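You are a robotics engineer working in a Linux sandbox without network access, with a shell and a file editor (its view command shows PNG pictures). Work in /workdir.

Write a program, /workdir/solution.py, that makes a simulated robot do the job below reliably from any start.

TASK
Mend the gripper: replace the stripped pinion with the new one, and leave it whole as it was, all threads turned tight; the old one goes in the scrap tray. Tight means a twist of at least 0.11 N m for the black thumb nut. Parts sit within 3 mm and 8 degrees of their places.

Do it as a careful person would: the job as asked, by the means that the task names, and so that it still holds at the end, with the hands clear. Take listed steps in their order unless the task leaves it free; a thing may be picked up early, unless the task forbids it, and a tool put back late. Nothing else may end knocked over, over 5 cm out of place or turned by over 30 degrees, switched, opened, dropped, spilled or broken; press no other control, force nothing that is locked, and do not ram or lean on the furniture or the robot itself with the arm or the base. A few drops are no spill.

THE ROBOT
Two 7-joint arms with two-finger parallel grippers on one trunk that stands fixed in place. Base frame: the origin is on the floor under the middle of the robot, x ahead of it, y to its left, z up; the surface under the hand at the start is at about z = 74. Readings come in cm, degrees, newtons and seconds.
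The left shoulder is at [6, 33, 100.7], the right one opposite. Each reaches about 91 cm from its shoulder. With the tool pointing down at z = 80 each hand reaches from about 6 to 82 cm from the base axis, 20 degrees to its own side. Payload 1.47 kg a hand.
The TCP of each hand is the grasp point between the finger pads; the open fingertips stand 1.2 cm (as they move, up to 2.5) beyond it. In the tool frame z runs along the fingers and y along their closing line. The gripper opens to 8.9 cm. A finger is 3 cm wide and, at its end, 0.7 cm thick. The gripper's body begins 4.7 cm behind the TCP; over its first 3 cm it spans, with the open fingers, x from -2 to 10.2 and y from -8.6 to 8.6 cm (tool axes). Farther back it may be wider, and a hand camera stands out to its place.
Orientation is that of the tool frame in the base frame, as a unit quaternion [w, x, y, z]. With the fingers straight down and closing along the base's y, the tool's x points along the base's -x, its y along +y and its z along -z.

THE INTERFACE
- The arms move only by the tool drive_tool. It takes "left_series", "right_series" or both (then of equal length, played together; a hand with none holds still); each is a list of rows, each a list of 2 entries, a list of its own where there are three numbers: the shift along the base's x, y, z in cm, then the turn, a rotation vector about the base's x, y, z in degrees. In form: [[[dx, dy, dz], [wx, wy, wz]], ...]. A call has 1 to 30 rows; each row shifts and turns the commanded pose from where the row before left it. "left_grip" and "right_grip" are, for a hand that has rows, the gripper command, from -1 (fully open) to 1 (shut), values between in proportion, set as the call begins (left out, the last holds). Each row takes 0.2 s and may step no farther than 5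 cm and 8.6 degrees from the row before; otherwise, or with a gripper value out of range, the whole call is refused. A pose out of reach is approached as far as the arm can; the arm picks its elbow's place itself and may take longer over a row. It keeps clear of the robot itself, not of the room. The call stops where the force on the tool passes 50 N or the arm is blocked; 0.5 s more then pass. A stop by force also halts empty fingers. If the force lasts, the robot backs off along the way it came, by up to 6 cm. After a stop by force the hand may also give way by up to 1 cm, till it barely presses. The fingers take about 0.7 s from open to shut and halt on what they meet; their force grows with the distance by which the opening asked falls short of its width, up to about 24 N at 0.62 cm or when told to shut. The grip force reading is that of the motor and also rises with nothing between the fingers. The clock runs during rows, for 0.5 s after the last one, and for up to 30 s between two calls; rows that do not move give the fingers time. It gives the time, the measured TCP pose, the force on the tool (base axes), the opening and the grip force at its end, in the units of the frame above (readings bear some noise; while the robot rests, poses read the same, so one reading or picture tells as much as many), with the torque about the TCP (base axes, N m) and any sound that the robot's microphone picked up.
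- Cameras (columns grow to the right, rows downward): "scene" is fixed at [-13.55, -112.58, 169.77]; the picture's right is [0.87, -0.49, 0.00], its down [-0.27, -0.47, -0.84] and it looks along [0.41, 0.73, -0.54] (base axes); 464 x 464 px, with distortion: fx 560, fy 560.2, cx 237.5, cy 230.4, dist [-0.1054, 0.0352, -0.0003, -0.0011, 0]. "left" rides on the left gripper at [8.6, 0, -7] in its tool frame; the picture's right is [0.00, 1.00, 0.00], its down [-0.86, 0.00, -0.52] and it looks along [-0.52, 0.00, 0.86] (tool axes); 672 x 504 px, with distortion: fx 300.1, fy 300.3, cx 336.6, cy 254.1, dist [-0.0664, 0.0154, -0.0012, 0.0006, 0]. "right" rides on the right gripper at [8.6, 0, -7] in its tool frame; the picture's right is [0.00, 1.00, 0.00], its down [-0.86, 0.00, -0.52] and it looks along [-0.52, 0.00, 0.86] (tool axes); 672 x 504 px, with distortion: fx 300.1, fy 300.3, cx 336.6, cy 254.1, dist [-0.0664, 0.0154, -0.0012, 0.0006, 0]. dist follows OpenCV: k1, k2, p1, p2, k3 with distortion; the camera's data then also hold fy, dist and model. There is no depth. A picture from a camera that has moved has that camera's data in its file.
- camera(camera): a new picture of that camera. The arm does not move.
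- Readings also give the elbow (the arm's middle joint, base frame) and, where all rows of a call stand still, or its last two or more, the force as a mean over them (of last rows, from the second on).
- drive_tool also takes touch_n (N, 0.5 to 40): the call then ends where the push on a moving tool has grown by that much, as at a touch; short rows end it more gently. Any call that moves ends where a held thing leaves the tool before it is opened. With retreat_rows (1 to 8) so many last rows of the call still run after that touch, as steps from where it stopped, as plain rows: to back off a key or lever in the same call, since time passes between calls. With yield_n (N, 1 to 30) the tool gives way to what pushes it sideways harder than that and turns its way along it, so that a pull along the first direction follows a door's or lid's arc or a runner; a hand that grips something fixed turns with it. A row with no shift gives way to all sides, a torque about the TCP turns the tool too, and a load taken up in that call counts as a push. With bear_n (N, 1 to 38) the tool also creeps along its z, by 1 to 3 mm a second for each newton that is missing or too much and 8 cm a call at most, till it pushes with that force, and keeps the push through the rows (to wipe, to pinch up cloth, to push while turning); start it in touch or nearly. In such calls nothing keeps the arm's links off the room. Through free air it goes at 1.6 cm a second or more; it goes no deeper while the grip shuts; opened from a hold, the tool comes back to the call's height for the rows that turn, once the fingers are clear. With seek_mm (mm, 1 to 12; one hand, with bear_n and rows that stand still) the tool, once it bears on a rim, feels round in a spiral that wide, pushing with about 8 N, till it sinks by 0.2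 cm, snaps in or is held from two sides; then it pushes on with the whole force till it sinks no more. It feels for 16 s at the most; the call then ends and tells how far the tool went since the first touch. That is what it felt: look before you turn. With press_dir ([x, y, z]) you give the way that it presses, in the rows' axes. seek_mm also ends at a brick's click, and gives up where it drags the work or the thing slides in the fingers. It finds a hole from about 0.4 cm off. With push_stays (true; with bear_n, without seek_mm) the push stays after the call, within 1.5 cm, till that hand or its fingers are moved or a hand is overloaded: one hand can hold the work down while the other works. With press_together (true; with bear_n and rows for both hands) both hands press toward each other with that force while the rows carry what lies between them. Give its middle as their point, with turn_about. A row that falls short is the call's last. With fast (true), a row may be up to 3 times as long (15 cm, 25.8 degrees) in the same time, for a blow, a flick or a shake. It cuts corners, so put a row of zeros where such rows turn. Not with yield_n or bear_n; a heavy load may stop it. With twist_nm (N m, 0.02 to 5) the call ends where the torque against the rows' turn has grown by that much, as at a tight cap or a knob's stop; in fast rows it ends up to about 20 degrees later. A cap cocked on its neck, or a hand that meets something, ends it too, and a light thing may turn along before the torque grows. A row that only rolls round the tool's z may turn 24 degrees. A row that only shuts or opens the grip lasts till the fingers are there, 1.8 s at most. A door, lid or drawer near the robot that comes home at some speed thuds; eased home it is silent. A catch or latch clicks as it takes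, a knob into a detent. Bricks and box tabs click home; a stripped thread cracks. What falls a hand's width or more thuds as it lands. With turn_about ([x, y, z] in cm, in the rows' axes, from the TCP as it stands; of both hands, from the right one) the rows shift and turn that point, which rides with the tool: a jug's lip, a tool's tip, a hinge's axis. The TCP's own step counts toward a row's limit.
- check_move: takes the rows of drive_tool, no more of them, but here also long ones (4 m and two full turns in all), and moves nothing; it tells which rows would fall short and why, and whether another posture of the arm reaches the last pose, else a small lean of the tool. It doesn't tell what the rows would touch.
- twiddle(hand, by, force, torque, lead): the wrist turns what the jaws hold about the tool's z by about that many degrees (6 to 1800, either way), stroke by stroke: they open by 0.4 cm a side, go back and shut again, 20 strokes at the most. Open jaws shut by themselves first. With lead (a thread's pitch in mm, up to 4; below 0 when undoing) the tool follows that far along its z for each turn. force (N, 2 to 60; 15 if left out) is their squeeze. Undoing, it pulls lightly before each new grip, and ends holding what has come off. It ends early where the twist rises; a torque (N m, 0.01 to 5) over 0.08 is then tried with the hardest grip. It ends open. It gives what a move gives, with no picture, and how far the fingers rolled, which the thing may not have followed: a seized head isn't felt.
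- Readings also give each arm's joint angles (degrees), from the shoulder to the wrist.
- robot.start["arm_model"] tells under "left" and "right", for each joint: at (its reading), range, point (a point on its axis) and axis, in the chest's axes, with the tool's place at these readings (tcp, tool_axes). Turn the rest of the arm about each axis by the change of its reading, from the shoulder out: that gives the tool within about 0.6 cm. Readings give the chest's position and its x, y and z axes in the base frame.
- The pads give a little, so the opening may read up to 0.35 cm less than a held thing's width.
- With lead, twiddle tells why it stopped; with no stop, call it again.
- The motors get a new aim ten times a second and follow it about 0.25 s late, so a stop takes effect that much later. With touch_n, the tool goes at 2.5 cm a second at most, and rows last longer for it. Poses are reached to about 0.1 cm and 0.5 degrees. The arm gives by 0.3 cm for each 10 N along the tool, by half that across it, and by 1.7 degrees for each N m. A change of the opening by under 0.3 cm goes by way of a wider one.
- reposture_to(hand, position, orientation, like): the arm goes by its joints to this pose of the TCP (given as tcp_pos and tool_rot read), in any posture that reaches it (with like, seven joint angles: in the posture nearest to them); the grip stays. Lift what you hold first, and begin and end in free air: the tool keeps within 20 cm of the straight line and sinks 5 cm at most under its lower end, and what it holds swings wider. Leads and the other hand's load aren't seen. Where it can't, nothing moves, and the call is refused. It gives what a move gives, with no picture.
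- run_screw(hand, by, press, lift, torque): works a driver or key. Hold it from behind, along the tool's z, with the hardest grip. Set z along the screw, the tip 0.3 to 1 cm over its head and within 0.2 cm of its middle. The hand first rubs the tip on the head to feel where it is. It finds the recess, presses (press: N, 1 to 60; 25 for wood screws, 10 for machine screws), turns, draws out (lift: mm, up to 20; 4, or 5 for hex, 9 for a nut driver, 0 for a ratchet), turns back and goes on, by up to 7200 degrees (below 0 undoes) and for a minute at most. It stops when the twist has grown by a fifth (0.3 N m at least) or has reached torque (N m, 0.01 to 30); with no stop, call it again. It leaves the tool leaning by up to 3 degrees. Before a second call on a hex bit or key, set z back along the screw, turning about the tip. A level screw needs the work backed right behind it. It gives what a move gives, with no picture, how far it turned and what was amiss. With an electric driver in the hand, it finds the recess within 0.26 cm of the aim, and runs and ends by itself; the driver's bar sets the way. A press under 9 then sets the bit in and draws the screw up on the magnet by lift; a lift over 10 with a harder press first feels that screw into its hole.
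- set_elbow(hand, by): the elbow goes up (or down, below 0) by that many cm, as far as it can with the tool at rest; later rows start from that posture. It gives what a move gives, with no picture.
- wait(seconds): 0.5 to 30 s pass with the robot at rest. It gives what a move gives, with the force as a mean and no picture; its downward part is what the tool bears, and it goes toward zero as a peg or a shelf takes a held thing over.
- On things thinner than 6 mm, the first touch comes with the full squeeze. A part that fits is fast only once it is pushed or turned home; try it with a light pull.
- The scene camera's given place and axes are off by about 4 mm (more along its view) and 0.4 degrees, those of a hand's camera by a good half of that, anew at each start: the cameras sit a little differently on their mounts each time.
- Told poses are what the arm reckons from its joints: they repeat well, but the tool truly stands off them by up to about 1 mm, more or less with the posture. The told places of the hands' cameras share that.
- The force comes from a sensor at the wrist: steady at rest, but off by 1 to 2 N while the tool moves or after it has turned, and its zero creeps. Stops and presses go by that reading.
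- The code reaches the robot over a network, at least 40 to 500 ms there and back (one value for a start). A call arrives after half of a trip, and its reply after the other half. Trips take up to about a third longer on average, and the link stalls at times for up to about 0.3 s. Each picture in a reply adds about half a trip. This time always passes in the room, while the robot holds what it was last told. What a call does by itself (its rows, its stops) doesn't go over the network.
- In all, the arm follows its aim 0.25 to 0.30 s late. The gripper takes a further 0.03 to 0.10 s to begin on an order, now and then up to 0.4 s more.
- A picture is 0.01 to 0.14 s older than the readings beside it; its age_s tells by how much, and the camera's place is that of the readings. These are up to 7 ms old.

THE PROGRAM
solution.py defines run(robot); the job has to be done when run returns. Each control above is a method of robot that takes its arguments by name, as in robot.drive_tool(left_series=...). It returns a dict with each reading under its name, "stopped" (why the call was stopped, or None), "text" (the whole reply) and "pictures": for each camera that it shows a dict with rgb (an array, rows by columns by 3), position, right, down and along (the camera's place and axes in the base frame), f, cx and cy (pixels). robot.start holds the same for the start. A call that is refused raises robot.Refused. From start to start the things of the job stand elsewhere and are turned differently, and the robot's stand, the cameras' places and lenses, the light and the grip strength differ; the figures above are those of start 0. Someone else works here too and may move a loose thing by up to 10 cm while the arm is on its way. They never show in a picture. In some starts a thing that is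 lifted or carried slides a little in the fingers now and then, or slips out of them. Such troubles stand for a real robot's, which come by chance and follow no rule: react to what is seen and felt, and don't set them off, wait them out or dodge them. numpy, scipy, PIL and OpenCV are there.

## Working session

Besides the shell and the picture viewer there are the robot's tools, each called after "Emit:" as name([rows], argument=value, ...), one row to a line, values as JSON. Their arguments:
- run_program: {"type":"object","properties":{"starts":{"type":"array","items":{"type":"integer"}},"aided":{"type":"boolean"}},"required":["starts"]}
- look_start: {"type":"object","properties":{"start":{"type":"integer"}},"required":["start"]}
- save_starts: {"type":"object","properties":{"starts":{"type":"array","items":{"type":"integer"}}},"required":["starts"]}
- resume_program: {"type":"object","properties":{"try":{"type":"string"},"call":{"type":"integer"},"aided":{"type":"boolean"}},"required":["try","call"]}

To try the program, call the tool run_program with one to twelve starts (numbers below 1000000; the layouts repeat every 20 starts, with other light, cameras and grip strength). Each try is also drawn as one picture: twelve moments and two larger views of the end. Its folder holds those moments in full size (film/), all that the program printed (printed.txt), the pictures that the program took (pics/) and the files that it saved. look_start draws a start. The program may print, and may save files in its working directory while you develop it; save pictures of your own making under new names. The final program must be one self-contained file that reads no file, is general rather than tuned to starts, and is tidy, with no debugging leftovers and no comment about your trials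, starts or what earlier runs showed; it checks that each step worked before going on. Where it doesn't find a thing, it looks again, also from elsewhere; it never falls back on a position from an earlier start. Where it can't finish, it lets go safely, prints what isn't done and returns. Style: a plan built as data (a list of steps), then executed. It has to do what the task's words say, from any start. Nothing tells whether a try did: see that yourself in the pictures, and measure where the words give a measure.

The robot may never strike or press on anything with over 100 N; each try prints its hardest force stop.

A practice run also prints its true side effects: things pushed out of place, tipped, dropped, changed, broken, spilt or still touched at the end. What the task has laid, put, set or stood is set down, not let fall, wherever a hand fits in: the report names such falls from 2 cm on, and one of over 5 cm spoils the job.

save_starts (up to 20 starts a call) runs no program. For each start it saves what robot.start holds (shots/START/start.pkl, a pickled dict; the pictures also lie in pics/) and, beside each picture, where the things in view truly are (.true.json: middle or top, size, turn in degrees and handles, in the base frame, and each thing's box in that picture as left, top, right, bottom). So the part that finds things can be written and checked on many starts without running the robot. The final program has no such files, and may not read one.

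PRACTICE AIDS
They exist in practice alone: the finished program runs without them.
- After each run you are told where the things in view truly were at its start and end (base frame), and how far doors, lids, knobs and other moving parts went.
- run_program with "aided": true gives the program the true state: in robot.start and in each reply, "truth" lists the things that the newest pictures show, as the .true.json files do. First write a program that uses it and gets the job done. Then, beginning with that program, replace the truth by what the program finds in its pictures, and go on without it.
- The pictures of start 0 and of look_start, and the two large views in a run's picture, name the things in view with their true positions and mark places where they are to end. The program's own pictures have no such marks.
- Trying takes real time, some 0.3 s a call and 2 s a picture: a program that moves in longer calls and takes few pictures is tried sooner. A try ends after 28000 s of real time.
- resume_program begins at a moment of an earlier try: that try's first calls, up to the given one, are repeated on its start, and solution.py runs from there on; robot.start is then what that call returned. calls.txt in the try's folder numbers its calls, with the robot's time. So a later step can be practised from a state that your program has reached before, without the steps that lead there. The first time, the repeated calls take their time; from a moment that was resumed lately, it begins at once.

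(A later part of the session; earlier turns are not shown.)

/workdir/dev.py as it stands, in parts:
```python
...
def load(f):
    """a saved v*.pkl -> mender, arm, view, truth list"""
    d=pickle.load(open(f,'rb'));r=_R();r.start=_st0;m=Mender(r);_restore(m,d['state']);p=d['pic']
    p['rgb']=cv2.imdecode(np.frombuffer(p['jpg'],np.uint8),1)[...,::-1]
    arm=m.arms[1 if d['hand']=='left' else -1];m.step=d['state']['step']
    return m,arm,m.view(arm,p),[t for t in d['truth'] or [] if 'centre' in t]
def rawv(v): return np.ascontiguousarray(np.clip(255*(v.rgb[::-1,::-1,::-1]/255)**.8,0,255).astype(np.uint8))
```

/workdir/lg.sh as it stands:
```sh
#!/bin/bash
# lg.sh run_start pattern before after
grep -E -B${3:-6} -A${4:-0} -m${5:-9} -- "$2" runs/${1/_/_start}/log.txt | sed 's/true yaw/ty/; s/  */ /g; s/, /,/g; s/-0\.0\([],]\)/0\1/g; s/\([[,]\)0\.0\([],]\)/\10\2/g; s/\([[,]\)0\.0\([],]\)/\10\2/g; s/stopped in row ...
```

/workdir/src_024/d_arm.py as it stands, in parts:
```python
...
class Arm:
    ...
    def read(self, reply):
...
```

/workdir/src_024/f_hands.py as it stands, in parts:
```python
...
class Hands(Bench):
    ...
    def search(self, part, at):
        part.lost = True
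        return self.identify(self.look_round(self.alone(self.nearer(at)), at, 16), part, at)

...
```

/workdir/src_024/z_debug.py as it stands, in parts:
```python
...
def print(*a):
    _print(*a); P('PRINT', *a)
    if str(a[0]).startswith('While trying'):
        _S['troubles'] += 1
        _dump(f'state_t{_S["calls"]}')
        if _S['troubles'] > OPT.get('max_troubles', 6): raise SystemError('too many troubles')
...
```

```bash
cd /workdir && grep -a "left nut" runs/024_start105/log.txt | cut -c1-150 | sed 's/  */ /g'; bash lg.sh 024_105 "hold left nut" 5 16 1; grep -a "sight gripper body" runs/024_start102/log.txt | awk '{print $0}' | sed 's/  */ /g' | cut -c20-90 | awk 'NR%4==1'
```

```text
=== STEP 7 undo the left nut call 150 t 291.7
 sight left nut True [-0. 0. 0.04 -0. 0.01 -0.1 ] sup [0.92] 0.0s
 sight left nut True [-0. 0. 0.03 -0. 0.01 -0.07] sup [0.87] 0.0s
 hold left nut [-0.04 -0.05 -2.7 45.01 -0.2 0.16] sup [0.21] 0.0s
 sight_load left nut [-0.08 -0.03 -2.33 45.07 2.68 2.55] now 0.66 sup [0.66] 0.0s
 sight left nut True [ 44.82 22.34 75.08 -45.06 -0.01 -0.01] sup [0.95] 0.0s
=== STEP 12 fit and tighten the left nut call 322 t 596.6
 sight left nut True [ 44.81 22.33 75.08 -45.07 -0. -0.01] sup [0.95] 0.0s
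 hold left nut [-0.03 -0.03 -2.66 45.09 0.02 -0.08] sup [0.67] 0.0s
 sight_load left nut [-0.03 -0.03 -2.66 45.09 0.02 -0.08] now 0.66 sup [0.7] 0.0s
 sight_load left nut [-0.03 -0.03 -2.66 45.09 0.02 -0.08] now 0.65 sup [0.68] 0.0s
PRINT While trying to fit and tighten the left nut: the left nut does not go in
 sight_load left nut [-0.03 -0.03 -2.66 45.09 0.02 -0.08] now 0.75 sup [0.82] 0.0s
 sight left nut True [ 44.81 22.37 74.78 -44.93 -0.01 -0.01] sup [0.93] 0.0s
 sight left nut True [ 44.82 22.36 74.78 -44.92 -0.01 -0.01] sup [0.92] 0.0s
 hold left nut [ 0.16 -0.03 -2.74 44.99 -0.1 -0.11] sup [0.67] 0.0s
 sight_load left nut [ 0.16 -0.03 -2.74 44.99 -0.1 -0.11] now 0.87 sup [0.87] 0.0s
 sight_load left nut [ 0.16 -0.03 -2.74 44.99 -0.1 -0.11] now 0.82 sup [0.82] 0.0s
 sight left nut True [-0. 0. 0.53 0. -0.01 -0.01] sup [0.92] 0.0s
 sight left nut True [-0. 0. 0.51 0. -0.03 0. ] sup [0.9] 0.0s
 sight left nut True [ 0.01 0.01 -0.03 -0. 0. -0.11] sup [0.93] 0.0s
#201 404.0 l n2 d[0,0,-0.08,0,0,0] -> [55.95,12.78,83.39] [-44.7,0.2,-0.3] F [-3.3,2.4,0.8] Tz -0.01 g 1.43 26.0 j7 153.8 
#202 407.2 l n8 d[0.01,-0.04,-0.02,-0.38,-0.08,-135.13] {grip: 0.46} -> [56.05,12.65,83.25] [179.7,-0.3,-0.2] F [0.1,-0.2,0.3] Tz -0.04 g 2.37 0.0 j7 26.1 
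#203 409.4 l n7 d[0,0,0,0.38,0.08,135.0] {grip: 1.0} -> [55.97,12.73,83.23] [-44.7,0.1,-0.3] F [-1.7,1.9,0.9] Tz -0.01 g 1.43 25.5 j7 153.2 
#204 411.8 l n9 d[0,0,0.7,0,0,0] {touch_n: 4} -> [56.08,12.71,84.02] [-45.0,0,-0.3] F [0,0.2,0] Tz -0.01 g 1.43 26.0 j7 153.0 
#205 camera left
 hold left nut [-0.04 -0.05 -2.7 45.01 -0.2 0.16] sup [0.21]
#206 412.9 l n2 d[0,0,1.0,0,0,0] -> [55.98,12.73,84.98] [-45.0,0,-0.3] F [0.1,0,0] Tz 0.0 g 1.43 25.8 j7 153.1 
#207 check every row is in reach
 parking_place [-13.57 14.54 -0. -90. ] sup []
#208 415.7 l n10 d[-11.23,9.66,-4.03,0.04,-0.18,-44.99] -> [44.79,22.32,80.93] [-90.0,-0.1,0.1] F [-0.3,-0.1,0] Tz -0.01 g 1.43 25.9 j7 104.3 
#209 camera left
 sight_load left nut [-0.08 -0.03 -2.33 45.07 2.68 2.55] now 0.66 sup [0.66]
#210 416.8 l n2 d[-0.04,0.12,0,-3.68,0.03,0] -> [44.7,22.45,80.95] [-90.1,-3.9,0.2] F [-0.1,0.4,0] Tz -0.01 g 1.43 25.6 j7 97.4 
#211 418.8 l n7 d[0.01,0.01,-2.84,0.08,0.07,0.03] {touch_n: 4} -> [44.76,22.44,78.1] [-90.2,-3.8,0.1] F [0.1,-0.2,-0.1] Tz 0.0 g 1.43 25.7 j7 95.1 
#212 421.2 l n17 d[0,0,-1.5,0,0,0] {touch_n: 2} -> [44.75,22.49,77.45] [-90.2,-3.9,0.2] F [-0.1,-0.2,-0.4] Tz 0.01 g 1.43 26.3 j7 94.4 row 9: TOUCH
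#213 422.2 l n1 d[0,0,0,0,0,0] {grip: 0.33} -> [44.74,22.49,77.45] [-90.2,-3.9,0.2] F [0.1,0.1,-0.3] Tz 0.0 g 2.96 0.0 j7 94.4 
#214 423.8 l n5 d[0,0,5.5,0,0,0] -> [44.79,22.5,83.01] [-90.2,-3.9,0.2] F [-0.3,-0.3,0.2] Tz 0.01 g 2.96 0.1 j7 98.7 
#215 camera left
 sight left nut True [ 44.82 22.34 75.08 -45.06 -0.01 -0.01] sup [0.95]
=== STEP 8 lift off the cover call 215 t 423.8
#216 425.1 r n1 d[0,0,0,0,0,0] {grip: -1.0} -> [58.24,4.19,80.34] [89.4,-33.3,-0.1] F [0.2,0,0.3] Tz 0.03 g 8.89 0.1 j7 99.8 
#217 426.6 r n5 d[-0.06,-4.39,6.69,0,0,0] -> [58.13,-0.22,87.03] [89.4,-33.2,0] F [0.3,-0.1,-0.1] Tz 0.02 g 8.89 0.0 j7 97.6 
 True [42.96 2.96 74.79 0.02 -0.01 -0.05] sup [0.85] 0.1s
 True [43.14 2.99 74.78 -0.36 -0.05 0.03] sup [0.87] 0.2s
 True [43.25 2.78 74.85 -1.11 -0.06 -0.01] sup [0.82] 0.1s
 True [43.25 2.7 74.84 -1.97 -0. -0.07] sup [0.86] 0.1s
 True [43.46 2.73 74.84 -1.91 -0.04 -0.02] sup [0.92] 0.1s
 True [43.31 2.68 74.78 -2.02 -0.01 -0.06] sup [0.94] 0.1s
 True [43.47 2.72 74.85 -2.58 -0.06 0.01] sup [0.87] 0.1s
 True [43.37 2.75 74.78 -3.47 -0.02 0.03] sup [0.83] 0.1s
 True [43.31 2.72 74.79 -4.3 -0. 0.08] sup [0.93] 0.1s
 True [43.48 2.66 74.83 -4.73 0.01 0.1 ] sup [0.86] 0.1s
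```

```bash
cd /workdir && cat > tight.py <<'EOF'
import re,glob,sys,numpy as np
for d in sorted(glob.glob(f'runs/{sys.argv[1]}_*')):
    out={};prev={}
    for l in open(d+'/log.txt'):
        if l.startswith('=== STEP'): step=l.split()[2]
        m=re.search(r'^#\d+ \S+ (\w) n.* -> \[(.*?)\] \[(.*?)\] F \[(.*?)\] Tz (\S+) g (\S+) (\S+)',l)
        if m and step in('12','13'):
            yaw=eval(m[3])[0];dy=(prev.get(m[1],0)-yaw)%360;prev[m[1]]=yaw
            o=out.setdefault(step,[])
            if 'twist_nm' in l: o.append(f"{dy:.0f}{'!' if 'stopped' in l else ''}"+(f"({m[5]})" if 'stopped' in l else ''));g=m[7];fin='stopped' in l
            elif o and fin and float(m[6])<2: o.append(f"+{dy:.0f}({m[5]})");fin=False
    for s,o in out.items(): print(d[-3:],s,g,*o)
EOF
python3 tight.py 024
```

```text
100 12 22.1 134 133 133 133 133 133 133 132 133 132 133 132 133 133 132 132 19!(-0.02) +70(0.13) 29!(0.02) +70(0.06) 28!(0.01)
100 13 22.1 103 104 103 103 104 104 104 105 104 106 106 107 106 107 108 109 108 109 109 110 105!(-0.05) +4(0.14) 21!(-0.06) +70(0.1) 24!(0.01)
101 12 28.3 123 123 124 124 123 123 123 123 122 123 124 123 123 124 123 123 124 123 3!(-0.02) +70(0.01) 4!(0.05) +70(0.07) 6!(-0.04)
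101 13 28.3 110 110 112 113 113 113 114 114 115 114 115 116 115 116 117 117 119 119 119 27!(-0.08) +69(0.18) 1!(0.07) +70(0.07) 1!(0.06)
102 12 19.9 124 123 123 123 124 123 124 123 124 124 123 123 124 123 123 123 124 105!(0.05) +18(0.08) 22!(-0.04) +70(0.08) 27!(0.05)
102 13 19.9 105 106 106 106 106 106 106 107 107 107 107 107 107 107 108 108 109 108 108 108 71!(-0.02) +37(-0.03) 26!(-0.08) +70(0.07) 30!(0.03)
103 12 27.9 126 126 126 127 127 127 127 127 128 127 127 128 128 127 128 128 128 16!(-0.04) +70(0.23) 2!(-0.07) +70(-0.05) 1!(-0.07)
103 13 27.9 110 111 111 111 111 111 111 111 112 112 112 112 112 113 112 113 113 112 113 44!(-0.08) +68(0.12) 1!(0.06) +70(0.12) 1!(0.01)
104 12 28.3 135 133 133 133 133 132 133 133 132 132 132 132 132 132 132 132 62!(-0.1) +69(0.24) 1!(0.02) +70(0.03) 1!(-0.01)
104 13 28.3 98 98 98 98 98 98 98 98 98 98 98 99 98 98 99 98 98 99 99 99 99 98 38!(-0.09) +60(0.04) 12!(-0.02) +70(0.15) 12!(-0.01)
105 12 25.2 136 136 135 135 135 136 136 136 136 135 136 135 136 135 136 135 18!(-0.11) +69(0.18) 1!(-0.03) +70(-0.02) 1!(-0.05)
105 13 25.2 116 116 116 116 116 115 116 115 116 115 115 115 115 115 115 115 115 115 115 16!(-0.08) +70(0.19) 1!(-0.02) +70(0.01) 1!(0.02)
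106 12 25.4 133 132 133 133 133 133 133 133 133 133 133 133 133 132 132 133 20!(-0.02) +69(0.17) 32!(-0.07) +70(0.05) 33!(0.01)
106 13 25.4 104 104 104 104 104 104 104 104 104 104 104 104 104 105 104 104 104 105 104 105 104 4!(-0.01) +70(0.06) 3!(-0.05) +70(0.05) 4!(-0.03)
107 12 27.9 131 133 133 132 134 134 133 133 133 133 134 133 133 133 133 133 38!(-0.04) +70(0.13) 8!(-0.06) +70(0.13) 10!(-0.09)
107 13 27.9 118 119 118 118 119 119 118 118 118 118 118 119 119 119 120 119 120 120 33!(-0.04) +69(0.22) 4!(-0.05) +70(0.1) 4!(-0.06)
108 12 27.8 132 132 132 132 132 133 132 132 132 132 132 132 132 132 132 132 62!(-0.09) +69(0.18) 1!(-0.05) +70(-0.02) 1!(-0.01)
108 13 27.8 103 103 105 104 105 105 105 105 106 106 107 107 108 109 109 109 110 111 110 110 53!(-0.11) +57(0.0) 26!(-0.05) +70(0.09) 2!(-0.12)
109 12 24.6 135 135 135 136 135 135 135 135 136 135 135 135 136 136 135 135 34!(-0.03) +70(0.14) 3!(0.03) +70(0.09) 4!(0.01)
109 13 24.6 94 94 93 94 94 94 94 95 94 95 94 94 95 95 96 96 95 95 97 97 97 98 99 99 28!(-0.08) +70(0.13) 2!(-0.01) +70(0.02) 1!(0.0)
110 12 27.4 120 122 122 122 122 122 122 122 122 123 122 122 122 122 122 122 122 105!(-0.08) +16(0.02) 8!(-0.15) +69(0.19) 19!(-0.1)
110 13 27.4 120 120 120 120 121 121 120 122 121 122 122 122 122 121 122 122 122 115!(-0.02) +6(0.18) 23!(-0.15) +70(0.22) 1!(-0.03)
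111 12 27.8 125 123 123 123 123 123 123 123 123 123 123 124 123 123 123 123 122 89!(-0.09) +33(0.18) 16!(-0.12) +69(0.15) 18!(-0.11)
111 13 27.8 105 105 105 106 106 106 106 107 107 107 107 107 107 107 107 108 108 107 107 108 61!(-0.13) +46(0.08) 1!(-0.03) +70(0.02) 1!(-0.08)
```

```bash
cd /workdir && bash lg.sh 024_111 "has slipped" 8 32 1 | cut -c1-170; echo; bash lg.sh 024_103 "not where it was" 3 24 1 | grep -v "^#.* [lr] n"
```

```text
#282 545.0 l n3 d[0,0,-0.13,0,0,-16.34] {touch_n: 7} -> [50.57,3.38,81.84] [8.3,0.1,-0.1] F [-0.3,0.2,0.3] Tz -0.01 g 2.96 0.0 j7 -111.0 
#283 547.6 l n10 d[0,0,-3.39,0,0,0] {touch_n: 4} -> [50.56,3.34,78.43] [8.3,0.1,-0.1] F [-0.1,-0.1,0.3] Tz 0.0 g 2.96 0.0 j7 -109.0 
#284 549.1 l n1 d[0,0,0,0,0,0] {grip: 1.0} -> [50.56,3.34,78.43] [8.4,0.1,-0.1] F [0.2,0.2,0.2] Tz 0.01 g 1.4 27.9 j7 -109.0 
#285 camera left
 hold new pinion [ 0.07 -0.08 -3.62 -14.81 -0.04 0.11] sup [0.65]
#286 551.8 l n9 d[0,0,1.9,0,0,0] {touch_n: 5} -> [50.54,3.39,80.34] [8.4,0.1,-0.1] F [-0.2,0.2,-0.8] Tz -0.01 g 1.4 27.9 j7 -110.2 
#287 554.1 l n30 d[-6.96,-0.31,5.86,-0.04,-0.06,213.82] -> [49.97,3.3,86.18] [28.1,0.4,0] F [-0.4,-1.1,0] Tz -0.02 g 0.0 22.8 j7 -95.4 row 8: the held thing left the tool
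#288 555.1 l n1 d[0,0,0,0,0,0] {grip: 0.42} -> [50.03,3.36,86.15] [28.2,0.2,0.1] F [0.2,-0.4,-0.5] Tz -0.01 g 2.6 0.1 j7 -95.4 
PRINT While trying to fit the new pinion: the new pinion has slipped from the hand
#289 556.2 l n1 d[0,0,0,0,0,0] {grip: 0.24} -> [50.02,3.36,86.15] [28.2,0.2,0.1] F [0,-0.4,-0.5] Tz 0.0 g 3.41 0.0 j7 -95.4 
#290 559.5 l n13 d[0.02,0.01,5.5,0,0,0] {touch_n: 15} -> [49.97,3.36,91.76] [28.2,0.2,0.1] F [0.1,-0.1,0] Tz 0.0 g 3.41 0.0 j7 -98.8 
#291 566.0 l n29 d[-13.99,36.69,8.13,0.13,0.14,211.87] -> [35.89,40.0,99.79] [-119.6,-0.1,0.2] F [1.5,-1.3,-1.4] Tz 0.0 g 3.41 0.1 j7 15.5 
#292 reposture_to left [-5.4,-33.6,-6.5,142.0,-3.6,71.5,50.7] None
#293 571.8 l n15 d[14.09,-36.75,-8.99,0.06,0.07,40.81] -> [50.0,3.29,90.74] [-78.9,-0.1,-0.3] F [1.0,-0.5,-0.8] Tz 0.0 g 3.41 0.0 j7 140.9 
#294 573.1 l n1 d[0,0,0,0,0,0] {grip: -1.0} -> [49.99,3.31,90.75] [-78.9,-0.1,-0.3] F [1.1,-0.7,-0.8] Tz 0.0 g 8.88 0.1 j7 140.9 
#295 camera left
#296 574.8 l n4 d[0,0,0,-0.19,-0.12,-90.0] -> [49.96,3.23,90.75] [-169.4,-0.2,0.1] F [1.8,-1.5,-1.6] Tz -0.01 g 8.88 0.0 j7 53.4 
#297 camera left
#298 576.7 l n4 d[0,0,0,-0.19,-0.12,-90.0] -> [49.97,3.25,90.83] [100.9,0.1,0.2] F [1.2,-0.9,-1.3] Tz 0.0 g 8.88 0.2 j7 -30.3 
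#299 camera left
#300 578.9 l n4 d[0,0,0,-0.19,-0.12,-90.0] -> [50.03,3.29,90.78] [11.0,0.1,0] F [-0.2,0.3,0.2] Tz 0.0 g 8.88 0.1 j7 -111.3 
#301 camera left
 identify new pinion True False [50.3 3.96 74.81 -0.05 -0. 0.08] tilt 0 rel [7.62 0.95 0.02] sup [-0.4,-0.14,0.34,0.34,0.83,0.83]
#302 586.6 l n25 d[-7.35,-0.26,-3.99,0.09,0.04,169.43] -> [42.62,3.07,86.74] [-179.5,-0.1,0.2] F [1.9,-1.7,-1.7] Tz 0.0 g 8.88 0.0 j7 48.3 
#303 587.5 l n1 d[0,0,0,0,0,0] {grip: -1.0} -> [42.64,3.07,86.76] [-179.5,-0.1,0.3] F [1.9,-1.5,-1.6] Tz 0.0 g 8.88 0.0 j7 48.3 
#304 camera left
 sight gripper body True [42.7 3. 74.79 0.49 -0.04 0.02] sup [0.89]
 sight left rack True [-0. -0.04 0. -0.16 -0.27 0.01] sup [0.86]
 sight right rack True [ 0.03 0.06 0. 0.12 -0.05 -0.02] sup [0.76]
#305 589.8 l n6 d[7.64,0.92,-2.72,0.09,-0.05,-0.51] -> [50.26,4.03,84.09] [180.0,0.1,-0.1] F [1.8,-1.8,-1.7] Tz 0.0 g 8.88 0.1 j7 48.4 
#306 591.1 l n1 d[0,0,0,0,0,0] {grip: 0.33} -> [50.28,4.01,84.11] [180.0,0.2,-0.1] F [1.8,-1.4,-1.9] Tz 0.01 g 3.0 0.0 j7 48.5 
#307 camera left
 sight new pinion True [50.34 3.95 74.81 0.31 0.01 -0.02] sup [0.75]
#308 596.2 l n21 d[0.06,-0.04,-2.12,0.03,0.04,-159.34] {touch_n: 7} -> [50.32,4.01,81.87] [20.6,0,-0.1] F [-1.7,1.6,2.0] Tz 0.0 g 3.0 0.0 j7 -94.3 
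#309 598.9 l n10 d[0,0,-3.39,0,0,0] {touch_n: 4} -> [50.28,3.95,78.44] [20.7,0,-0.1] F [0,-0.1,0.1] Tz -0.01 g 3.0 0.1 j7 -92.1 
#310 599.9 l n1 d[0,0,0,0,0,0] {grip: 1.0} -> [50.27,3.96,78.45] [20.7,0,-0.1] F [-0.3,0.1,0.3] Tz 0.0 g 1.52 28.2 j7 -92.1 
#311 camera left
 hold new pinion [ 0.08 -0.07 -3.63 -30.1 0.08 0.12] sup [0.73]
#312 602.6 l n9 d[0,0,1.9,0,0,0] {touch_n: 5} -> [50.3,3.98,80.37] [20.7,0,-0.1] F [0,0,-0.8] Tz -0.01 g 1.52 28.1 j7 -93.2 
#313 609.4 l n30 d[-6.55,-0.76,5.86,0.03,-0.05,209.58] -> [43.82,3.23,86.22] [-130.1,0,0.1] F [1.4,-1.5,-2.3] Tz 0.01 g 1.52 27.9 j7 96.7 
#314 611.0 l n5 d[-1.01,-0.12,0,0.01,0.01,32.24] -> [42.71,3.1,86.25] [-97.5,-0.1,0.2] F [1.3,-1.3,-2.0] Tz 0.0 g 1.52 27.7 j7 128.1 

#333 camera left
 sight gripper body True [48.17 2.48 74.81 -0.75 -0.04 0.02] sup [0.78]
 sight left nut False [ 0.02 -0.06 0.49 -44.71 -0.12 -0.07] sup [0.12]
PRINT While trying to fit and tighten the left nut: the left nut is not where it was
#337 reposture_to left [-5.5,-33.8,-6.4,142.2,-3.7,71.4,50.4] None
#341 reposture_to right [-4.4,-33.6,-7.3,141.7,-4.3,71.8,51.2] None
#344 camera left
#346 camera left
#348 camera left
#350 camera left
 identify left nut True False [46.88 17.96 74.79 0.2 0.13 0.02] tilt 0 rel [-1.28 15.48 -0.02] sup [0.14,0.25,0.25,0.27,0.3,0.31,0.76,0.76]
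#352 camera left
#354 camera left
#356 camera left
```

```bash
cd /workdir && bash lg.sh 024_103 "not where it was" 27 0 1 | cut -c1-170; grep -a "left nut" runs/024_start103/log.txt | cut -c1-150 | sed 's/  */ /g' | head -12
```

```text
#315 597.3 r n1 d[0,0,0,0,0,0] {grip: 1.0} -> [48.04,-1.26,80.3] [89.5,-32.9,0.1] F [1.6,-1.2,-0.3] Tz -0.03 g 7.0 27.9 j7 69.7 
#316 598.3 r n2 d[0,0,-0.2,0,0,0] {touch_n: 15} -> [48.05,-1.24,80.29] [89.6,-32.9,0.2] F [-0.7,-2.5,3.8] Tz 0.03 g 7.0 28.0 j7 69.5 
#317 601.8 l n14 d[-3.8,-24.89,-16.81,0.06,0.07,37.06] -> [32.17,15.03,82.98] [-83.1,0,0] F [0.2,-0.1,-0.1] Tz 0.0 g 8.88 0.0 j7 116.6 
#318 603.0 l n1 d[0,0,0,0,0,0] {grip: 0.33} -> [32.16,15.04,82.98] [-83.1,0,0] F [0.1,0.1,-0.2] Tz 0.01 g 2.96 0.0 j7 116.6 
#319 camera left
 sight left nut True [ 32.22 15.09 74.79 -37.92 -0.01 -0.01] sup [0.9]
#320 605.4 l n4 d[0.04,0.01,-3.31,0,0,0.11] {touch_n: 7} -> [32.27,15.02,79.69] [-83.1,0,0] F [0.2,-0.1,0.2] Tz -0.01 g 2.96 0.0 j7 119.7 
#321 607.4 l n7 d[0,0,-2.19,0,0,0] {touch_n: 4} -> [32.26,15.05,77.48] [-83.1,0,0] F [-0.3,0.1,-0.2] Tz 0.0 g 2.96 0.1 j7 124.3 
#322 608.4 l n1 d[0,0,0,0,0,0] {grip: 1.0} -> [32.25,15.04,77.49] [-83.1,0,0] F [-0.2,-0.1,-0.4] Tz 0.01 g 1.56 27.8 j7 124.3 
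#323 camera left
 hold left nut [ 0.09 -0.01 -2.69 45.27 -0.02 0.03] sup [0.7]
#324 611.0 l n9 d[0,0,1.9,0,0,0] {touch_n: 5} -> [32.25,15.04,79.48] [-83.1,0,0] F [0,0,-0.2] Tz -0.02 g 1.56 27.8 j7 120.0 
#325 614.0 l n12 d[13.58,-7.69,6.67,-0.03,0.03,-7.54] -> [45.89,7.38,86.13] [-90.4,-0.2,0] F [0,0.1,-0.2] Tz 0.0 g 1.56 27.8 j7 130.0 
#326 camera left
 sight_load left nut [ 0.09 -0.01 -2.69 45.27 -0.02 0.03] now 0.84 sup [0.85]
 sight gripper body True [48.18 2.52 74.8 -0.41 -0.03 0.05] sup [0.84]
#327 616.0 l n5 d[0.09,0.03,-1.8,0.13,-0.01,0.03] -> [45.88,7.37,84.3] [-90.4,-0.2,0] F [-0.2,0,0] Tz -0.01 g 1.56 28.0 j7 131.7 
#328 camera left
 sight_load left nut [ 0.09 -0.01 -2.69 45.27 -0.02 0.03] now 0.74 sup [0.75]
 sight gripper body True [48.19 2.52 74.79 -0.43 0. -0.03] sup [0.9]
#329 617.7 l n4 d[0.03,0.03,-0.36,0.01,0.03,-0.02] -> [45.9,7.45,83.99] [-90.4,-0.2,0] F [-0.1,-0.1,0.2] Tz -0.01 g 1.56 27.4 j7 131.9 
#330 619.9 l n15 d[0.02,-0.01,-1.37,0.05,0.01,-0.01] {touch_n: 2.5} -> [45.96,7.38,83.37] [-90.4,-0.2,0] F [0.2,0.1,0.2] Tz -0.01 g 1.56 28.1 j7 132.5 row 8: TOUCH
#331 621.0 l n1 d[0,0,0,0,0,0] {grip: 0.33} -> [45.96,7.37,83.37] [-90.4,-0.2,0] F [0,0,-0.1] Tz 0.0 g 2.96 0.2 j7 132.5 
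#332 622.6 l n5 d[0.02,-0.15,5.51,0.06,-0.03,0.29] -> [45.99,7.28,88.85] [-90.4,0,0] F [-0.1,-0.1,-0.1] Tz 0.0 g 2.96 0.1 j7 127.9 
#333 camera left
 sight gripper body True [48.17 2.48 74.81 -0.75 -0.04 0.02] sup [0.78]
 sight left nut False [ 0.02 -0.06 0.49 -44.71 -0.12 -0.07] sup [0.12]
PRINT While trying to fit and tighten the left nut: the left nut is not where it was
=== STEP 7 undo the left nut call 148 t 290.5
 sight left nut True [ 0. 0. 0.03 -0. 0.01 -0.09] sup [0.92] 0.0s
 sight left nut True [ 0. 0. 0.02 -0. 0.05 -0.09] sup [0.89] 0.0s
 hold left nut [ 0.05 0.01 -2.7 51.92 0.25 0.02] sup [0.79] 0.0s
 sight_load left nut [ 0.05 0.01 -2.7 51.92 0.25 0.02] now 0.83 sup [0.84] 0.0s
 sight left nut True [ 32.18 15.11 74.79 -37.98 -0. -0.01] sup [0.91] 0.0s
=== STEP 12 fit and tighten the left nut call 309 t 584.3
 sight left nut True [ 32.22 15.09 74.79 -37.92 -0.01 -0.01] sup [0.9] 0.0s
 hold left nut [ 0.09 -0.01 -2.69 45.27 -0.02 0.03] sup [0.7] 0.0s
 sight_load left nut [ 0.09 -0.01 -2.69 45.27 -0.02 0.03] now 0.84 sup [0.85] 0.1s
 sight_load left nut [ 0.09 -0.01 -2.69 45.27 -0.02 0.03] now 0.74 sup [0.75] 0.0s
 sight left nut False [ 0.02 -0.06 0.49 -44.71 -0.12 -0.07] sup [0.12] 0.0s
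```

```bash
cd /workdir && cat > /tmp/t.py <<'EOF'
from dev import *
I=[]
for n in (328,333,344,348):
    m,a,v,tr=load(f'runs/024_start103/v{n:04d}.pkl');I.append(rawv(v))
cv2.imwrite('o.png',np.vstack([np.hstack(I[:2]),np.hstack(I[2:])]))
EOF
python3 - < /tmp/t.py; grep -a -i "heard" runs/024_start103/log.txt | cut -c1-20,130-260
```

```text
#55 118.1 l n15 d[0. Tz 0.01 g 1.8 27.8 j7 128.1 heard: pop
#83 168.9 r n15 d[0.-0.01 g 1.8 28.2 j7 136.0 heard: pop
#526 1021.0 r n19 d[, -0.7] Tz -0.01 g 1.8 27.8 j7 139.4 heard: snap | stopped in row 16 (right hand): TOUCH
#556 1071.9 l n15 d[4] Tz 0.0 g 1.8 27.4 j7 125.8 heard: snap | stopped in row 14 (left hand): TOUCH
```

View /workdir/o.png

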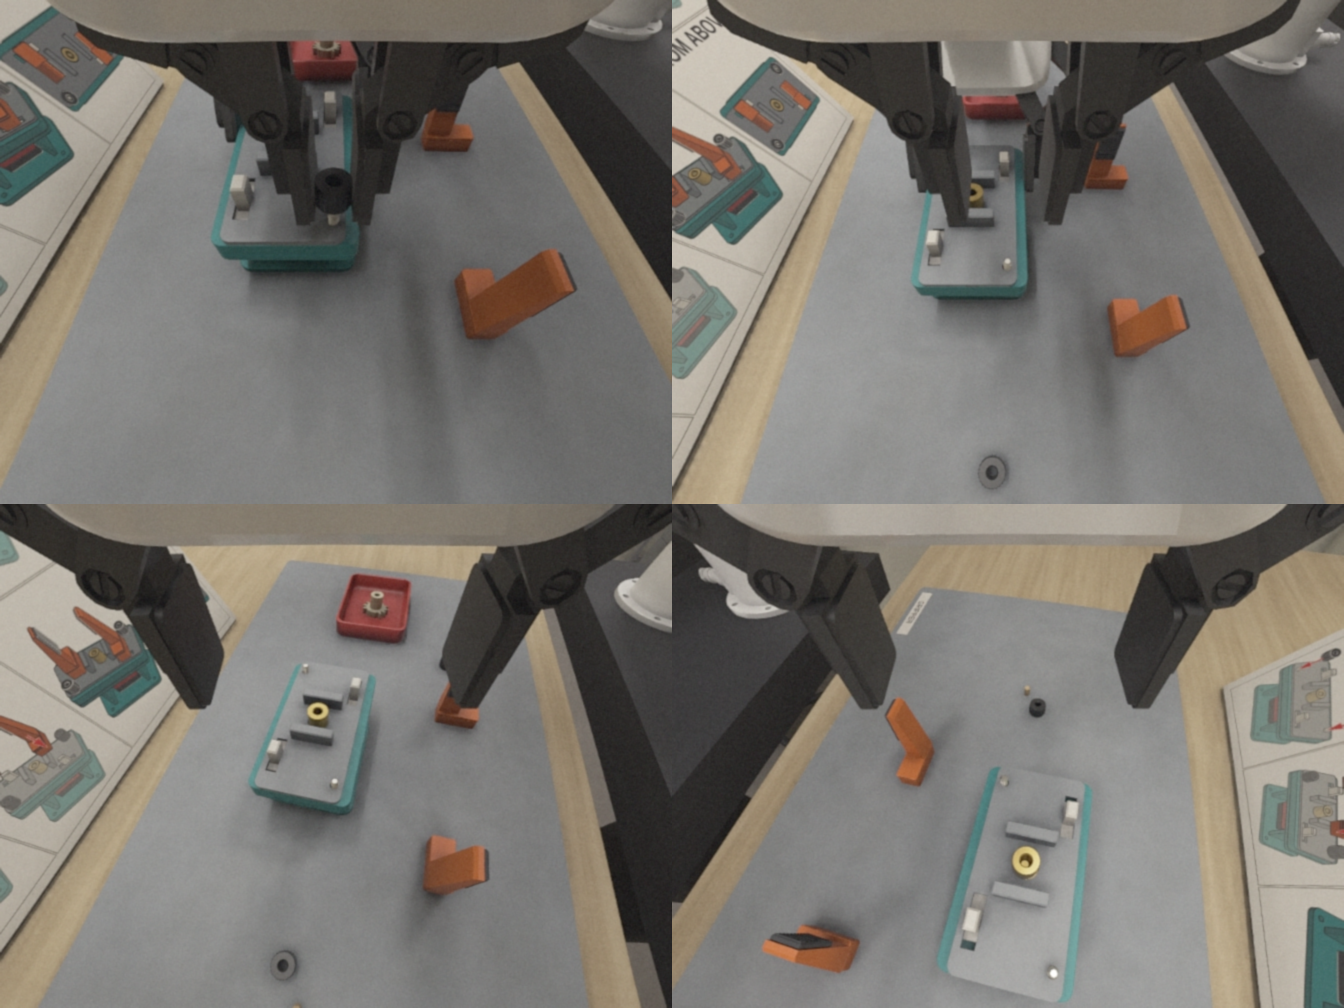

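```bash
cd /workdir && cat > nutrel.py <<'EOF'
import re,glob,sys,numpy as np
for d in sorted(sum([glob.glob(f'runs/{r}_*') for r in sys.argv[1:]],[])):
    L=open(d+'/log.txt').read().splitlines();step=None
    for i,l in enumerate(L):
        if l.startswith('=== STEP'): step=l
        m=re.search(r'sight gripper body True \[(.*?)\]',l)
        if m: B=np.array(m[1].split(),float)
        m=re.search(r'(hold|sight_load) (\w+) nut \[(.*?)\]',l)
        if m: H=np.array(m[3].split(),float);side=1 if m[2]=='left' else -1
        if step and 'tighten' in step and "'touch_n': 2.5" in l:
            j=i+1
            while 'bear_n' in L[j]: j+=1
            def P(l):
                m=re.search(r'-> \[(.*?)\] \[(.*?)\] F \[(.*?)\]',l);return [np.array(eval(m[k])) for k in (1,2,3)]
            p,e,F=P(L[j-1]);a=np.radians(e[0]);R=lambda a:np.array([[np.cos(a),-np.sin(a)],[np.sin(a),np.cos(a)]])
            off=p[:2]+R(a)@H[:2]-B[:2]-R(np.radians(B[3]))@(side*np.array([-2.3,4.8]))
            nx=next((x for x in L[j:] if 'sight' in x and 'nut' in x),'')
            m=re.search(r'(True|False) \[(.*?)\]',nx)
            print(d[5:].replace('_start',' '),side,'wig',j-i-1,'h',round(p[2]+H[2]-B[2]-5.4,2),'off',off.round(2),'F',F,re.findall(r'row (\d+)',l),'->',m and (m[1],m[2].split()[2]))
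EOF
python3 nutrel.py 024 023
```

```text
023 40 1 wig 0 h 0.39 off [-0.03  0.02] F [ 1.2 -0.1 -0.3] ['9'] -> ('True', '0.51')
023 40 -1 wig 0 h 0.4 off [0.01 0.04] F [-0.3  0.4 -0.9] ['9'] -> ('True', '0.49')
023 41 1 wig 0 h 0.5 off [-0.01  0.01] F [-0.4  0.5 -0.3] ['9'] -> ('True', '0.1')
023 41 1 wig 0 h 0.42 off [-0.05  0.01] F [-0.3 -0.1  0.8] ['9'] -> ('True', '0.49')
023 42 1 wig 0 h 0.38 off [-0.06 -0.03] F [-1.1 -0.5  0.1] ['9'] -> ('True', '0.52')
023 42 -1 wig 0 h 0.39 off [ 0.08 -0.02] F [ 0.5  0.1 -0.3] ['8'] -> ('True', '0.49')
023 44 1 wig 0 h 0.37 off [-0.03 -0.  ] F [-0.5  0.  -0.3] ['8'] -> ('True', '0.52')
023 47 1 wig 0 h 0.41 off [0.01 0.02] F [0.  0.5 0.7] ['8'] -> ('True', '0.52')
023 47 -1 wig 0 h 0.4 off [-0.06  0.06] F [-1.9  0.8  0.7] ['7'] -> ('True', '0.51')
023 49 1 wig 0 h 0.43 off [-0.01 -0.02] F [ 0.3  0.  -0.2] ['9'] -> ('True', '0.51')
023 49 -1 wig 0 h 0.44 off [0.   0.01] F [-0.6  0.   0.5] ['8'] -> ('True', '0.5')
023 50 1 wig 0 h 0.38 off [-0.02  0.01] F [ 0.  -0.6  0.5] ['10'] -> ('True', '0.51')
023 50 -1 wig 0 h 0.42 off [-0.04  0.01] F [-0.2  0.3 -1.3] ['7'] -> ('True', '0.52')
023 51 1 wig 0 h 0.41 off [0.04 0.02] F [ 0.4 -0.2 -0.1] ['9'] -> ('True', '0.51')
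023 51 -1 wig 0 h 0.39 off [-0.03 -0.02] F [ 0.4  0.1 -0.5] ['10'] -> ('True', '0.52')
023 53 1 wig 0 h 0.42 off [-0.01  0.05] F [ 0.2 -0.5  0.3] ['9'] -> ('True', '0.51')
023 53 -1 wig 0 h 0.39 off [0.02 0.02] F [0.1 0.8 0.1] ['8'] -> ('True', '0.48')
023 56 1 wig 0 h 0.42 off [-0.02  0.  ] F [ 0.2 -0.1  0.1] ['10'] -> ('True', '0.51')
023 56 -1 wig 0 h 0.45 off [-0.08 -0.01] F [-0.7 -0.3  0.7] ['8'] -> ('True', '0.44')
024 100 1 wig 0 h 0.43 off [0.03 0.03] F [ 0.4 -0.1 -0.2] ['9'] -> ('True', '0.52')
024 100 -1 wig 0 h 0.39 off [-0.09  0.01] F [-0.9  0.3 -0.1] ['9'] -> ('True', '0.46')
024 101 1 wig 0 h 0.39 off [-0.02 -0.03] F [ 0.  -2.  -3.4] ['8'] -> ('True', '0.57')
024 101 -1 wig 0 h 0.41 off [0.01 0.  ] F [ 0.5  1.  -1.3] ['8'] -> ('True', '0.52')
024 102 1 wig 0 h 0.43 off [-0.03  0.05] F [0.4 0.1 0.7] ['8'] -> ('True', '0.48')
024 102 -1 wig 0 h 0.47 off [ 0.05 -0.03] F [0.7 0.1 0. ] ['9'] -> ('True', '0.49')
024 103 1 wig 0 h 0.49 off [ 0.02 -0.05] F [0.2 0.1 0.2] ['8'] -> ('False', '0.49')
024 103 1 wig 0 h 0.38 off [-0.02  0.02] F [ 0.4 -0.7 -0.2] ['9'] -> ('True', '0.53')
024 103 -1 wig 0 h 0.42 off [ 0.02 -0.06] F [-0.4  0.   0.3] ['8'] -> ('True', '0.5')
024 104 1 wig 0 h 0.41 off [-0.03  0.  ] F [-0.8 -0.7  0. ] ['8'] -> ('True', '0.48')
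024 104 -1 wig 0 h 0.44 off [-0.03  0.02] F [-0.3 -0.2 -0.9] ['8'] -> ('True', '0.55')
024 105 1 wig 6 h 0.66 off [-0. -0.] F [-0.2  0.6  0.7] ['5'] -> None
024 105 1 wig 0 h 0.41 off [-0.04 -0.05] F [-1.2 -0.4  0.7] ['9'] -> ('True', '0.53')
024 105 -1 wig 1 h 0.45 off [ 0.06 -0.01] F [1.7 0.7 2.9] ['6'] -> ('True', '0.51')
024 106 1 wig 0 h 0.5 off [-0.    0.03] F [-1.8  0.3 -1.9] ['6'] -> ('True', '0.52')
024 106 -1 wig 0 h 0.37 off [-0.01 -0.03] F [-0.8  0.4 -0.2] ['10'] -> ('True', '0.48')
024 107 1 wig 1 h 0.47 off [ 0.03 -0.02] F [ 2.2 -1.   1.7] ['6'] -> ('True', '0.51')
024 107 -1 wig 0 h 0.46 off [-0.05  0.08] F [-0.5  0.3  0.2] ['8'] -> ('True', '0.45')
024 108 1 wig 0 h 0.46 off [ 0.03 -0.04] F [ 0.6 -0.4  0.8] ['8'] -> ('True', '0.51')
024 108 -1 wig 0 h 0.47 off [-0.12 -0.08] F [ 0.  -0.2  0.5] ['8'] -> ('True', '0.47')
024 109 1 wig 0 h 0.42 off [ 0.03 -0.03] F [ 0.6 -0.9 -0.6] ['8'] -> ('True', '0.52')
024 109 -1 wig 0 h 0.4 off [-0.08 -0.02] F [-0.9  1.4 -3.3] ['8'] -> ('True', '0.48')
024 110 1 wig 0 h 0.37 off [-0.01  0.01] F [-0.7  0.4  0.7] ['8'] -> ('True', '0.51')
024 110 -1 wig 0 h 0.43 off [-0.01 -0.01] F [-0.6  0.   0.3] ['9'] -> ('True', '0.48')
024 111 1 wig 0 h 0.42 off [-0.03  0.07] F [-0.2  0.   0. ] ['8'] -> ('True', '0.52')
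024 111 -1 wig 0 h 0.38 off [ 0.04 -0.04] F [-0.2 -0.6 -0.6] ['8'] -> ('True', '0.49')
```

```bash
cd /workdir && bash lg.sh 024_105 "hold left nut" 14 0 1 | cut -c1-170; grep -a -h "hold .* nut" runs/024_*/log.txt | sed 's/  */ /g' | awk '{print $0}' | sed 's/ hold//; s/ [0-9.]*s$//' | paste - - | cut -c1-140
```

```text
#192 384.2 l n8 d[0,0,0.03,0,0,-134.8] {grip: 0.46} -> [55.98,12.76,83.3] [179.7,-0.2,-0.2] F [-0.1,0.5,0.8] Tz 0.01 g 2.37 0.1 j7 28.1 
#193 386.6 l n7 d[0,0,0,0,0,134.9] {grip: 1.0} -> [55.85,12.8,83.28] [-44.9,0.2,-0.2] F [-2.8,0.8,1.3] Tz 0.04 g 1.43 26.5 j7 155.9 
#194 389.0 l n8 d[0,0,0.03,0,0,-134.9] {grip: 0.46} -> [55.98,12.71,83.25] [179.9,0.1,-0.2] F [-0.3,0.1,0.7] Tz 0.0 g 2.37 0.1 j7 28.5 
#195 391.2 l n7 d[0,0,0,0,0,134.5] {grip: 1.0} -> [55.79,12.86,83.3] [-45.3,0.2,-0.3] F [-5.3,3.1,2.9] Tz 0.02 g 1.43 26.1 j7 154.4 
#196 394.0 l n8 d[0,0,0.03,0,0,-134.5] {grip: 0.46} -> [55.99,12.72,83.32] [179.7,0,-0.2] F [0,0.3,0.6] Tz 0.0 g 2.37 0.1 j7 27.5 
#197 396.2 l n7 d[0,0,0,0,0,135.0] {grip: 1.0} -> [55.82,12.83,83.33] [-44.8,0.3,-0.1] F [-3.9,2.6,2.0] Tz 0.01 g 1.43 26.2 j7 154.4 
#198 399.0 l n8 d[0,0,0.01,0,0,-135.0] {grip: 0.46} -> [56.01,12.76,83.31] [179.7,0.1,-0.2] F [-0.4,0.6,0.4] Tz 0.01 g 2.37 0.0 j7 26.7 
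#199 401.4 l n7 d[0,0,0,0,0,135.0] {grip: 1.0} -> [55.82,12.84,83.36] [-44.7,0.2,-0.3] F [-4.7,2.6,2.0] Tz 0.01 g 1.43 26.2 j7 153.8 
#200 403.0 l n9 d[0,0,0.7,0,0,0] {touch_n: 4} -> [55.93,12.8,83.42] [-44.7,0.3,-0.2] F [-2.8,1.4,0.1] Tz 0.0 g 1.43 25.8 j7 153.8 row 6: TOUCH
#201 404.0 l n2 d[0,0,-0.08,0,0,0] -> [55.95,12.78,83.39] [-44.7,0.2,-0.3] F [-3.3,2.4,0.8] Tz -0.01 g 1.43 26.0 j7 153.8 
#202 407.2 l n8 d[0.01,-0.04,-0.02,-0.38,-0.08,-135.13] {grip: 0.46} -> [56.05,12.65,83.25] [179.7,-0.3,-0.2] F [0.1,-0.2,0.3] Tz -0.04 g 2.37 0.0 j7 26.1 
#203 409.4 l n7 d[0,0,0,0.38,0.08,135.0] {grip: 1.0} -> [55.97,12.73,83.23] [-44.7,0.1,-0.3] F [-1.7,1.9,0.9] Tz -0.01 g 1.43 25.5 j7 153.2 
#204 411.8 l n9 d[0,0,0.7,0,0,0] {touch_n: 4} -> [56.08,12.71,84.02] [-45.0,0,-0.3] F [0,0.2,0] Tz -0.01 g 1.43 26.0 j7 153.0 
#205 camera left
 hold left nut [-0.04 -0.05 -2.7 45.01 -0.2 0.16] sup [0.21]
 right nut [ 0.14 0.06 -2.69 180. 0.22 0.14] sup [0.64]	 left nut [-0.02 0.07 -2.7 46.64 -0.1 -0.03] sup [0.72]
 left nut [-0.04 0.06 -2.76 45.2 -0.12 0.02] sup [0.77]	 right nut [ 0.05 0.07 -2.75 -179.94 0.13 -0.01] sup [0.76]
 right nut [ 0.09 -0.11 -2.7 -179.83 0.2 0.11] sup [0.67]	 left nut [ 0. 0.08 -2.7 54.77 0.15 0.22] sup [0.76]
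 left nut [ 0.16 0.07 -2.7 60.13 0.23 0.06] sup [0.82]	 right nut [ 0.23 -0.11 -2.71 179.72 -0.28 0.24] sup [0.77]
 right nut [ -0.04 -0.07 -2.7 -179.92 0.24 0.22] sup [0.7]	 left nut [ 0.21 -0.04 -2.69 54.42 0.11 0.07] sup [0.74]
 left nut [ 0.03 -0.04 -2.71 60.22 -0.13 -0.03] sup [0.77]	 right nut [ 0.05 -0.08 -2.73 -179.96 -0.25 0.1 ] sup [0.76]
 right nut [ 0.01 -0.06 -2.7 179.87 0.09 -0.02] sup [0.78]	 left nut [ 0.05 0.01 -2.7 51.92 0.25 0.02] sup [0.79]
 left nut [ 0.09 -0.01 -2.69 45.27 -0.02 0.03] sup [0.7]	 left nut [ 0.11 -0. -2.72 90.1 0.07 -0.25] sup [0.79]
 right nut [ 0.09 -0.06 -2.7 179.88 -0.27 -0.07] sup [0.84]	 right nut [ 0. 0.05 -2.7 -179.65 0.23 -0.21] sup [0.74]
 left nut [ 0.14 -0.05 -2.7 46.9 0.08 -0.08] sup [0.81]	 left nut [-0.04 -0.05 -2.71 45.1 -0.11 -0.13] sup [0.76]
 right nut [ -0.02 0.05 -2.75 179.89 0.17 0.02] sup [0.86]	 right nut [ 0. -0.05 -2.7 179.94 0.1 0.01] sup [0.65]
 left nut [-0.04 -0.05 -2.7 45.01 -0.2 0.16] sup [0.21]	 left nut [-0.03 -0.03 -2.66 45.09 0.02 -0.08] sup [0.67]
 left nut [ 0.16 -0.03 -2.74 44.99 -0.1 -0.11] sup [0.67]	 right nut [ 0.08 -0.05 -2.72 -179.91 -0.1 0.1 ] sup [0.8]
 right nut [ -0.04 0.04 -2.7 -179.88 -0.01 0.14] sup [0.88]	 left nut [ 0.2 -0.04 -2.69 45.59 -0.12 0.08] sup [0.87]
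 left nut [-0.01 -0.04 -2.74 45.11 -0.12 -0.15] sup [0.72]	 right nut [ 0.05 0.04 -2.72 -179.66 -0.1 -0.07] sup [0.89]
 right nut [ 0.08 -0.03 -2.7 179.72 -0.04 -0.22] sup [0.79]	 left nut [ 0.23 0.05 -2.69 55.03 0.22 -0.13] sup [0.9]
 left nut [ 0.08 0.06 -2.71 59.77 -0.15 0.2 ] sup [0.87]	 right nut [ 0.08 -0.03 -2.77 -179.95 -0.03 -0.18] sup [0.83]
 right nut [ 0.05 0.04 -2.7 -179.63 0.22 0.12] sup [0.75]	 left nut [-0. 0.05 -2.7 46.46 0.19 -0.16] sup [0.87]
 left nut [ 0.02 0.04 -2.75 45.32 0.1 0.02] sup [0.76]	 right nut [ 0.09 0.04 -2.72 179.89 0.04 -0.09] sup [0.83]
 right nut [ 0.14 0.04 -2.69 -179.62 -0.12 0.35] sup [0.67]	 left nut [ 0. 0.05 -2.7 44.96 0.22 0.08] sup [0.85]
 left nut [ 0.16 0.05 -2.75 44.97 -0.01 -0.24] sup [0.84]	 right nut [ 0.15 0.04 -2.71 -179.74 0.14 0.01] sup [0.78]
 right nut [ -0.07 0.1 -2.7 -179.85 0. -0.12] sup [0.65]	 left nut [ 0.02 -0.04 -2.7 64.94 -0.27 0.23] sup [0.89]
 left nut [ 0.01 -0.05 -2.69 59.97 0.06 -0.24] sup [0.82]	 right nut [ -0.1 0.09 -2.74 -179.8 -0.17 0.16] sup [0.74]
 right nut [ -0.2 0.04 -2.71 179.95 0.15 0.21] sup [0.74]	 left nut [ 0.11 -0.04 -2.7 54.78 -0.1 -0.02] sup [0.72]
 left nut [ 0.05 -0.04 -2.72 59.95 0.04 -0.13] sup [0.84]	 right nut [ -0.05 0.02 -2.71 179.9 0.1 0.24] sup [0.88]
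```

```bash
cd /workdir && for d in runs/0{13,14,15,21,22,23,24}_*; do grep -a -H "PRINT While" $d/log.txt 2>/dev/null | grep -v "laid on\|laid askew" | sed 's/runs.//; s/.log.txt:PRINT While trying to//' | cut -c1-140; done | uniq -c
```

```text
      2 013_start0 undo the right nut: the right arm fell short of its goal
      1 013_start10 undo the left nut: there is no free spot for the left nut
      1 013_start10 lift off the cover: there is no free spot for the cover
      1 013_start11 undo the left nut: the left nut has left the hand
      1 013_start11 undo the left nut: stopped in row 1 (left hand): the held thing left the tool; the commanded pose is now the measured one
      2 013_start13 lift off the cover: there is no free spot for the cover
      1 013_start2 fit the new pinion: stopped in row 7 (left hand): the held thing left the tool; the commanded pose is now the measured one
      1 013_start2 check the racks: the racks do not stay in their places
      1 013_start7 undo the left nut: there is no free spot for the left nut
      1 013_start7 check the racks: the racks do not stay in their places
      2 013_start9 undo the right nut: the right arm fell short of its goal
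      1 015_start16 fit the cover: the cover is not between the fingers as it should be
      7 015_start16 fit the cover: the cover cannot be found
      1 015_start17 calibrate the left camera: the pictures of the gripper do not agree
      1 015_start17 pull off the right finger: the right finger has slipped from the hand
      1 015_start3 calibrate the left camera: the pictures of the gripper do not agree
      1 015_start3 press on the right finger: the right finger is not where it was
      2 021_start20 fit and tighten the left nut: the left nut is not tight yet
      1 021_start21 calibrate the right camera: the pictures of the gripper do not agree
      3 021_start21 calibrate the right camera: the new pinion cannot be found
      2 021_start22 fit and tighten the left nut: the left nut is not tight yet
      1 021_start24 fit and tighten the left nut: the left nut is not between the fingers as it should be
      1 021_start24 fit and tighten the left nut: the left nut is not tight yet
      3 021_start27 fit and tighten the left nut: the left nut is not tight yet
      1 021_start29 press on the left finger: the left finger is not where it was
      1 021_start31 lay 1: the left finger is not where it was
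      1 021_start31 lay 1: the left finger has slipped from the hand
      1 021_start34 lay 0: the left nut is not between the fingers as it should be
      1 021_start34 fit and tighten the left nut: the left nut is not between the fingers as it should be
      2 021_start35 fit and tighten the left nut: the left nut is not tight yet
      1 021_start38 calibrate the right camera: the right arm fell short of its goal
      7 021_start38 calibrate the right camera: the left arm fell short of its goal
      1 021_start38/log.txt:PRINT While letting go: the left arm fell short of its goal
      1 023_start41 fit and tighten the left nut: the left nut has not taken the thread: it needs turning over
      1 023_start44 lay 0: the left arm fell short of its goal
      1 023_start45 lay 1: the left finger has slipped from the hand
      8 023_start45 lay 2: the left arm fell short of its goal
      1 023_start45/log.txt:PRINT While letting go: the left arm fell short of its goal
      1 023_start47 fit the new pinion: the new pinion is not between the fingers as it should be
      1 023_start47 fit the new pinion: the new pinion has slipped from the hand
      4 023_start58 lay 0: the cover cannot be found
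      1 024_start103 fit and tighten the left nut: the left nut is not where it was
      1 024_start105 fit and tighten the left nut: the left nut does not go in
      1 024_start109 inspect the gripper: the fingers had moved along their slots
      1 024_start111 fit the new pinion: the new pinion has slipped from the hand
```

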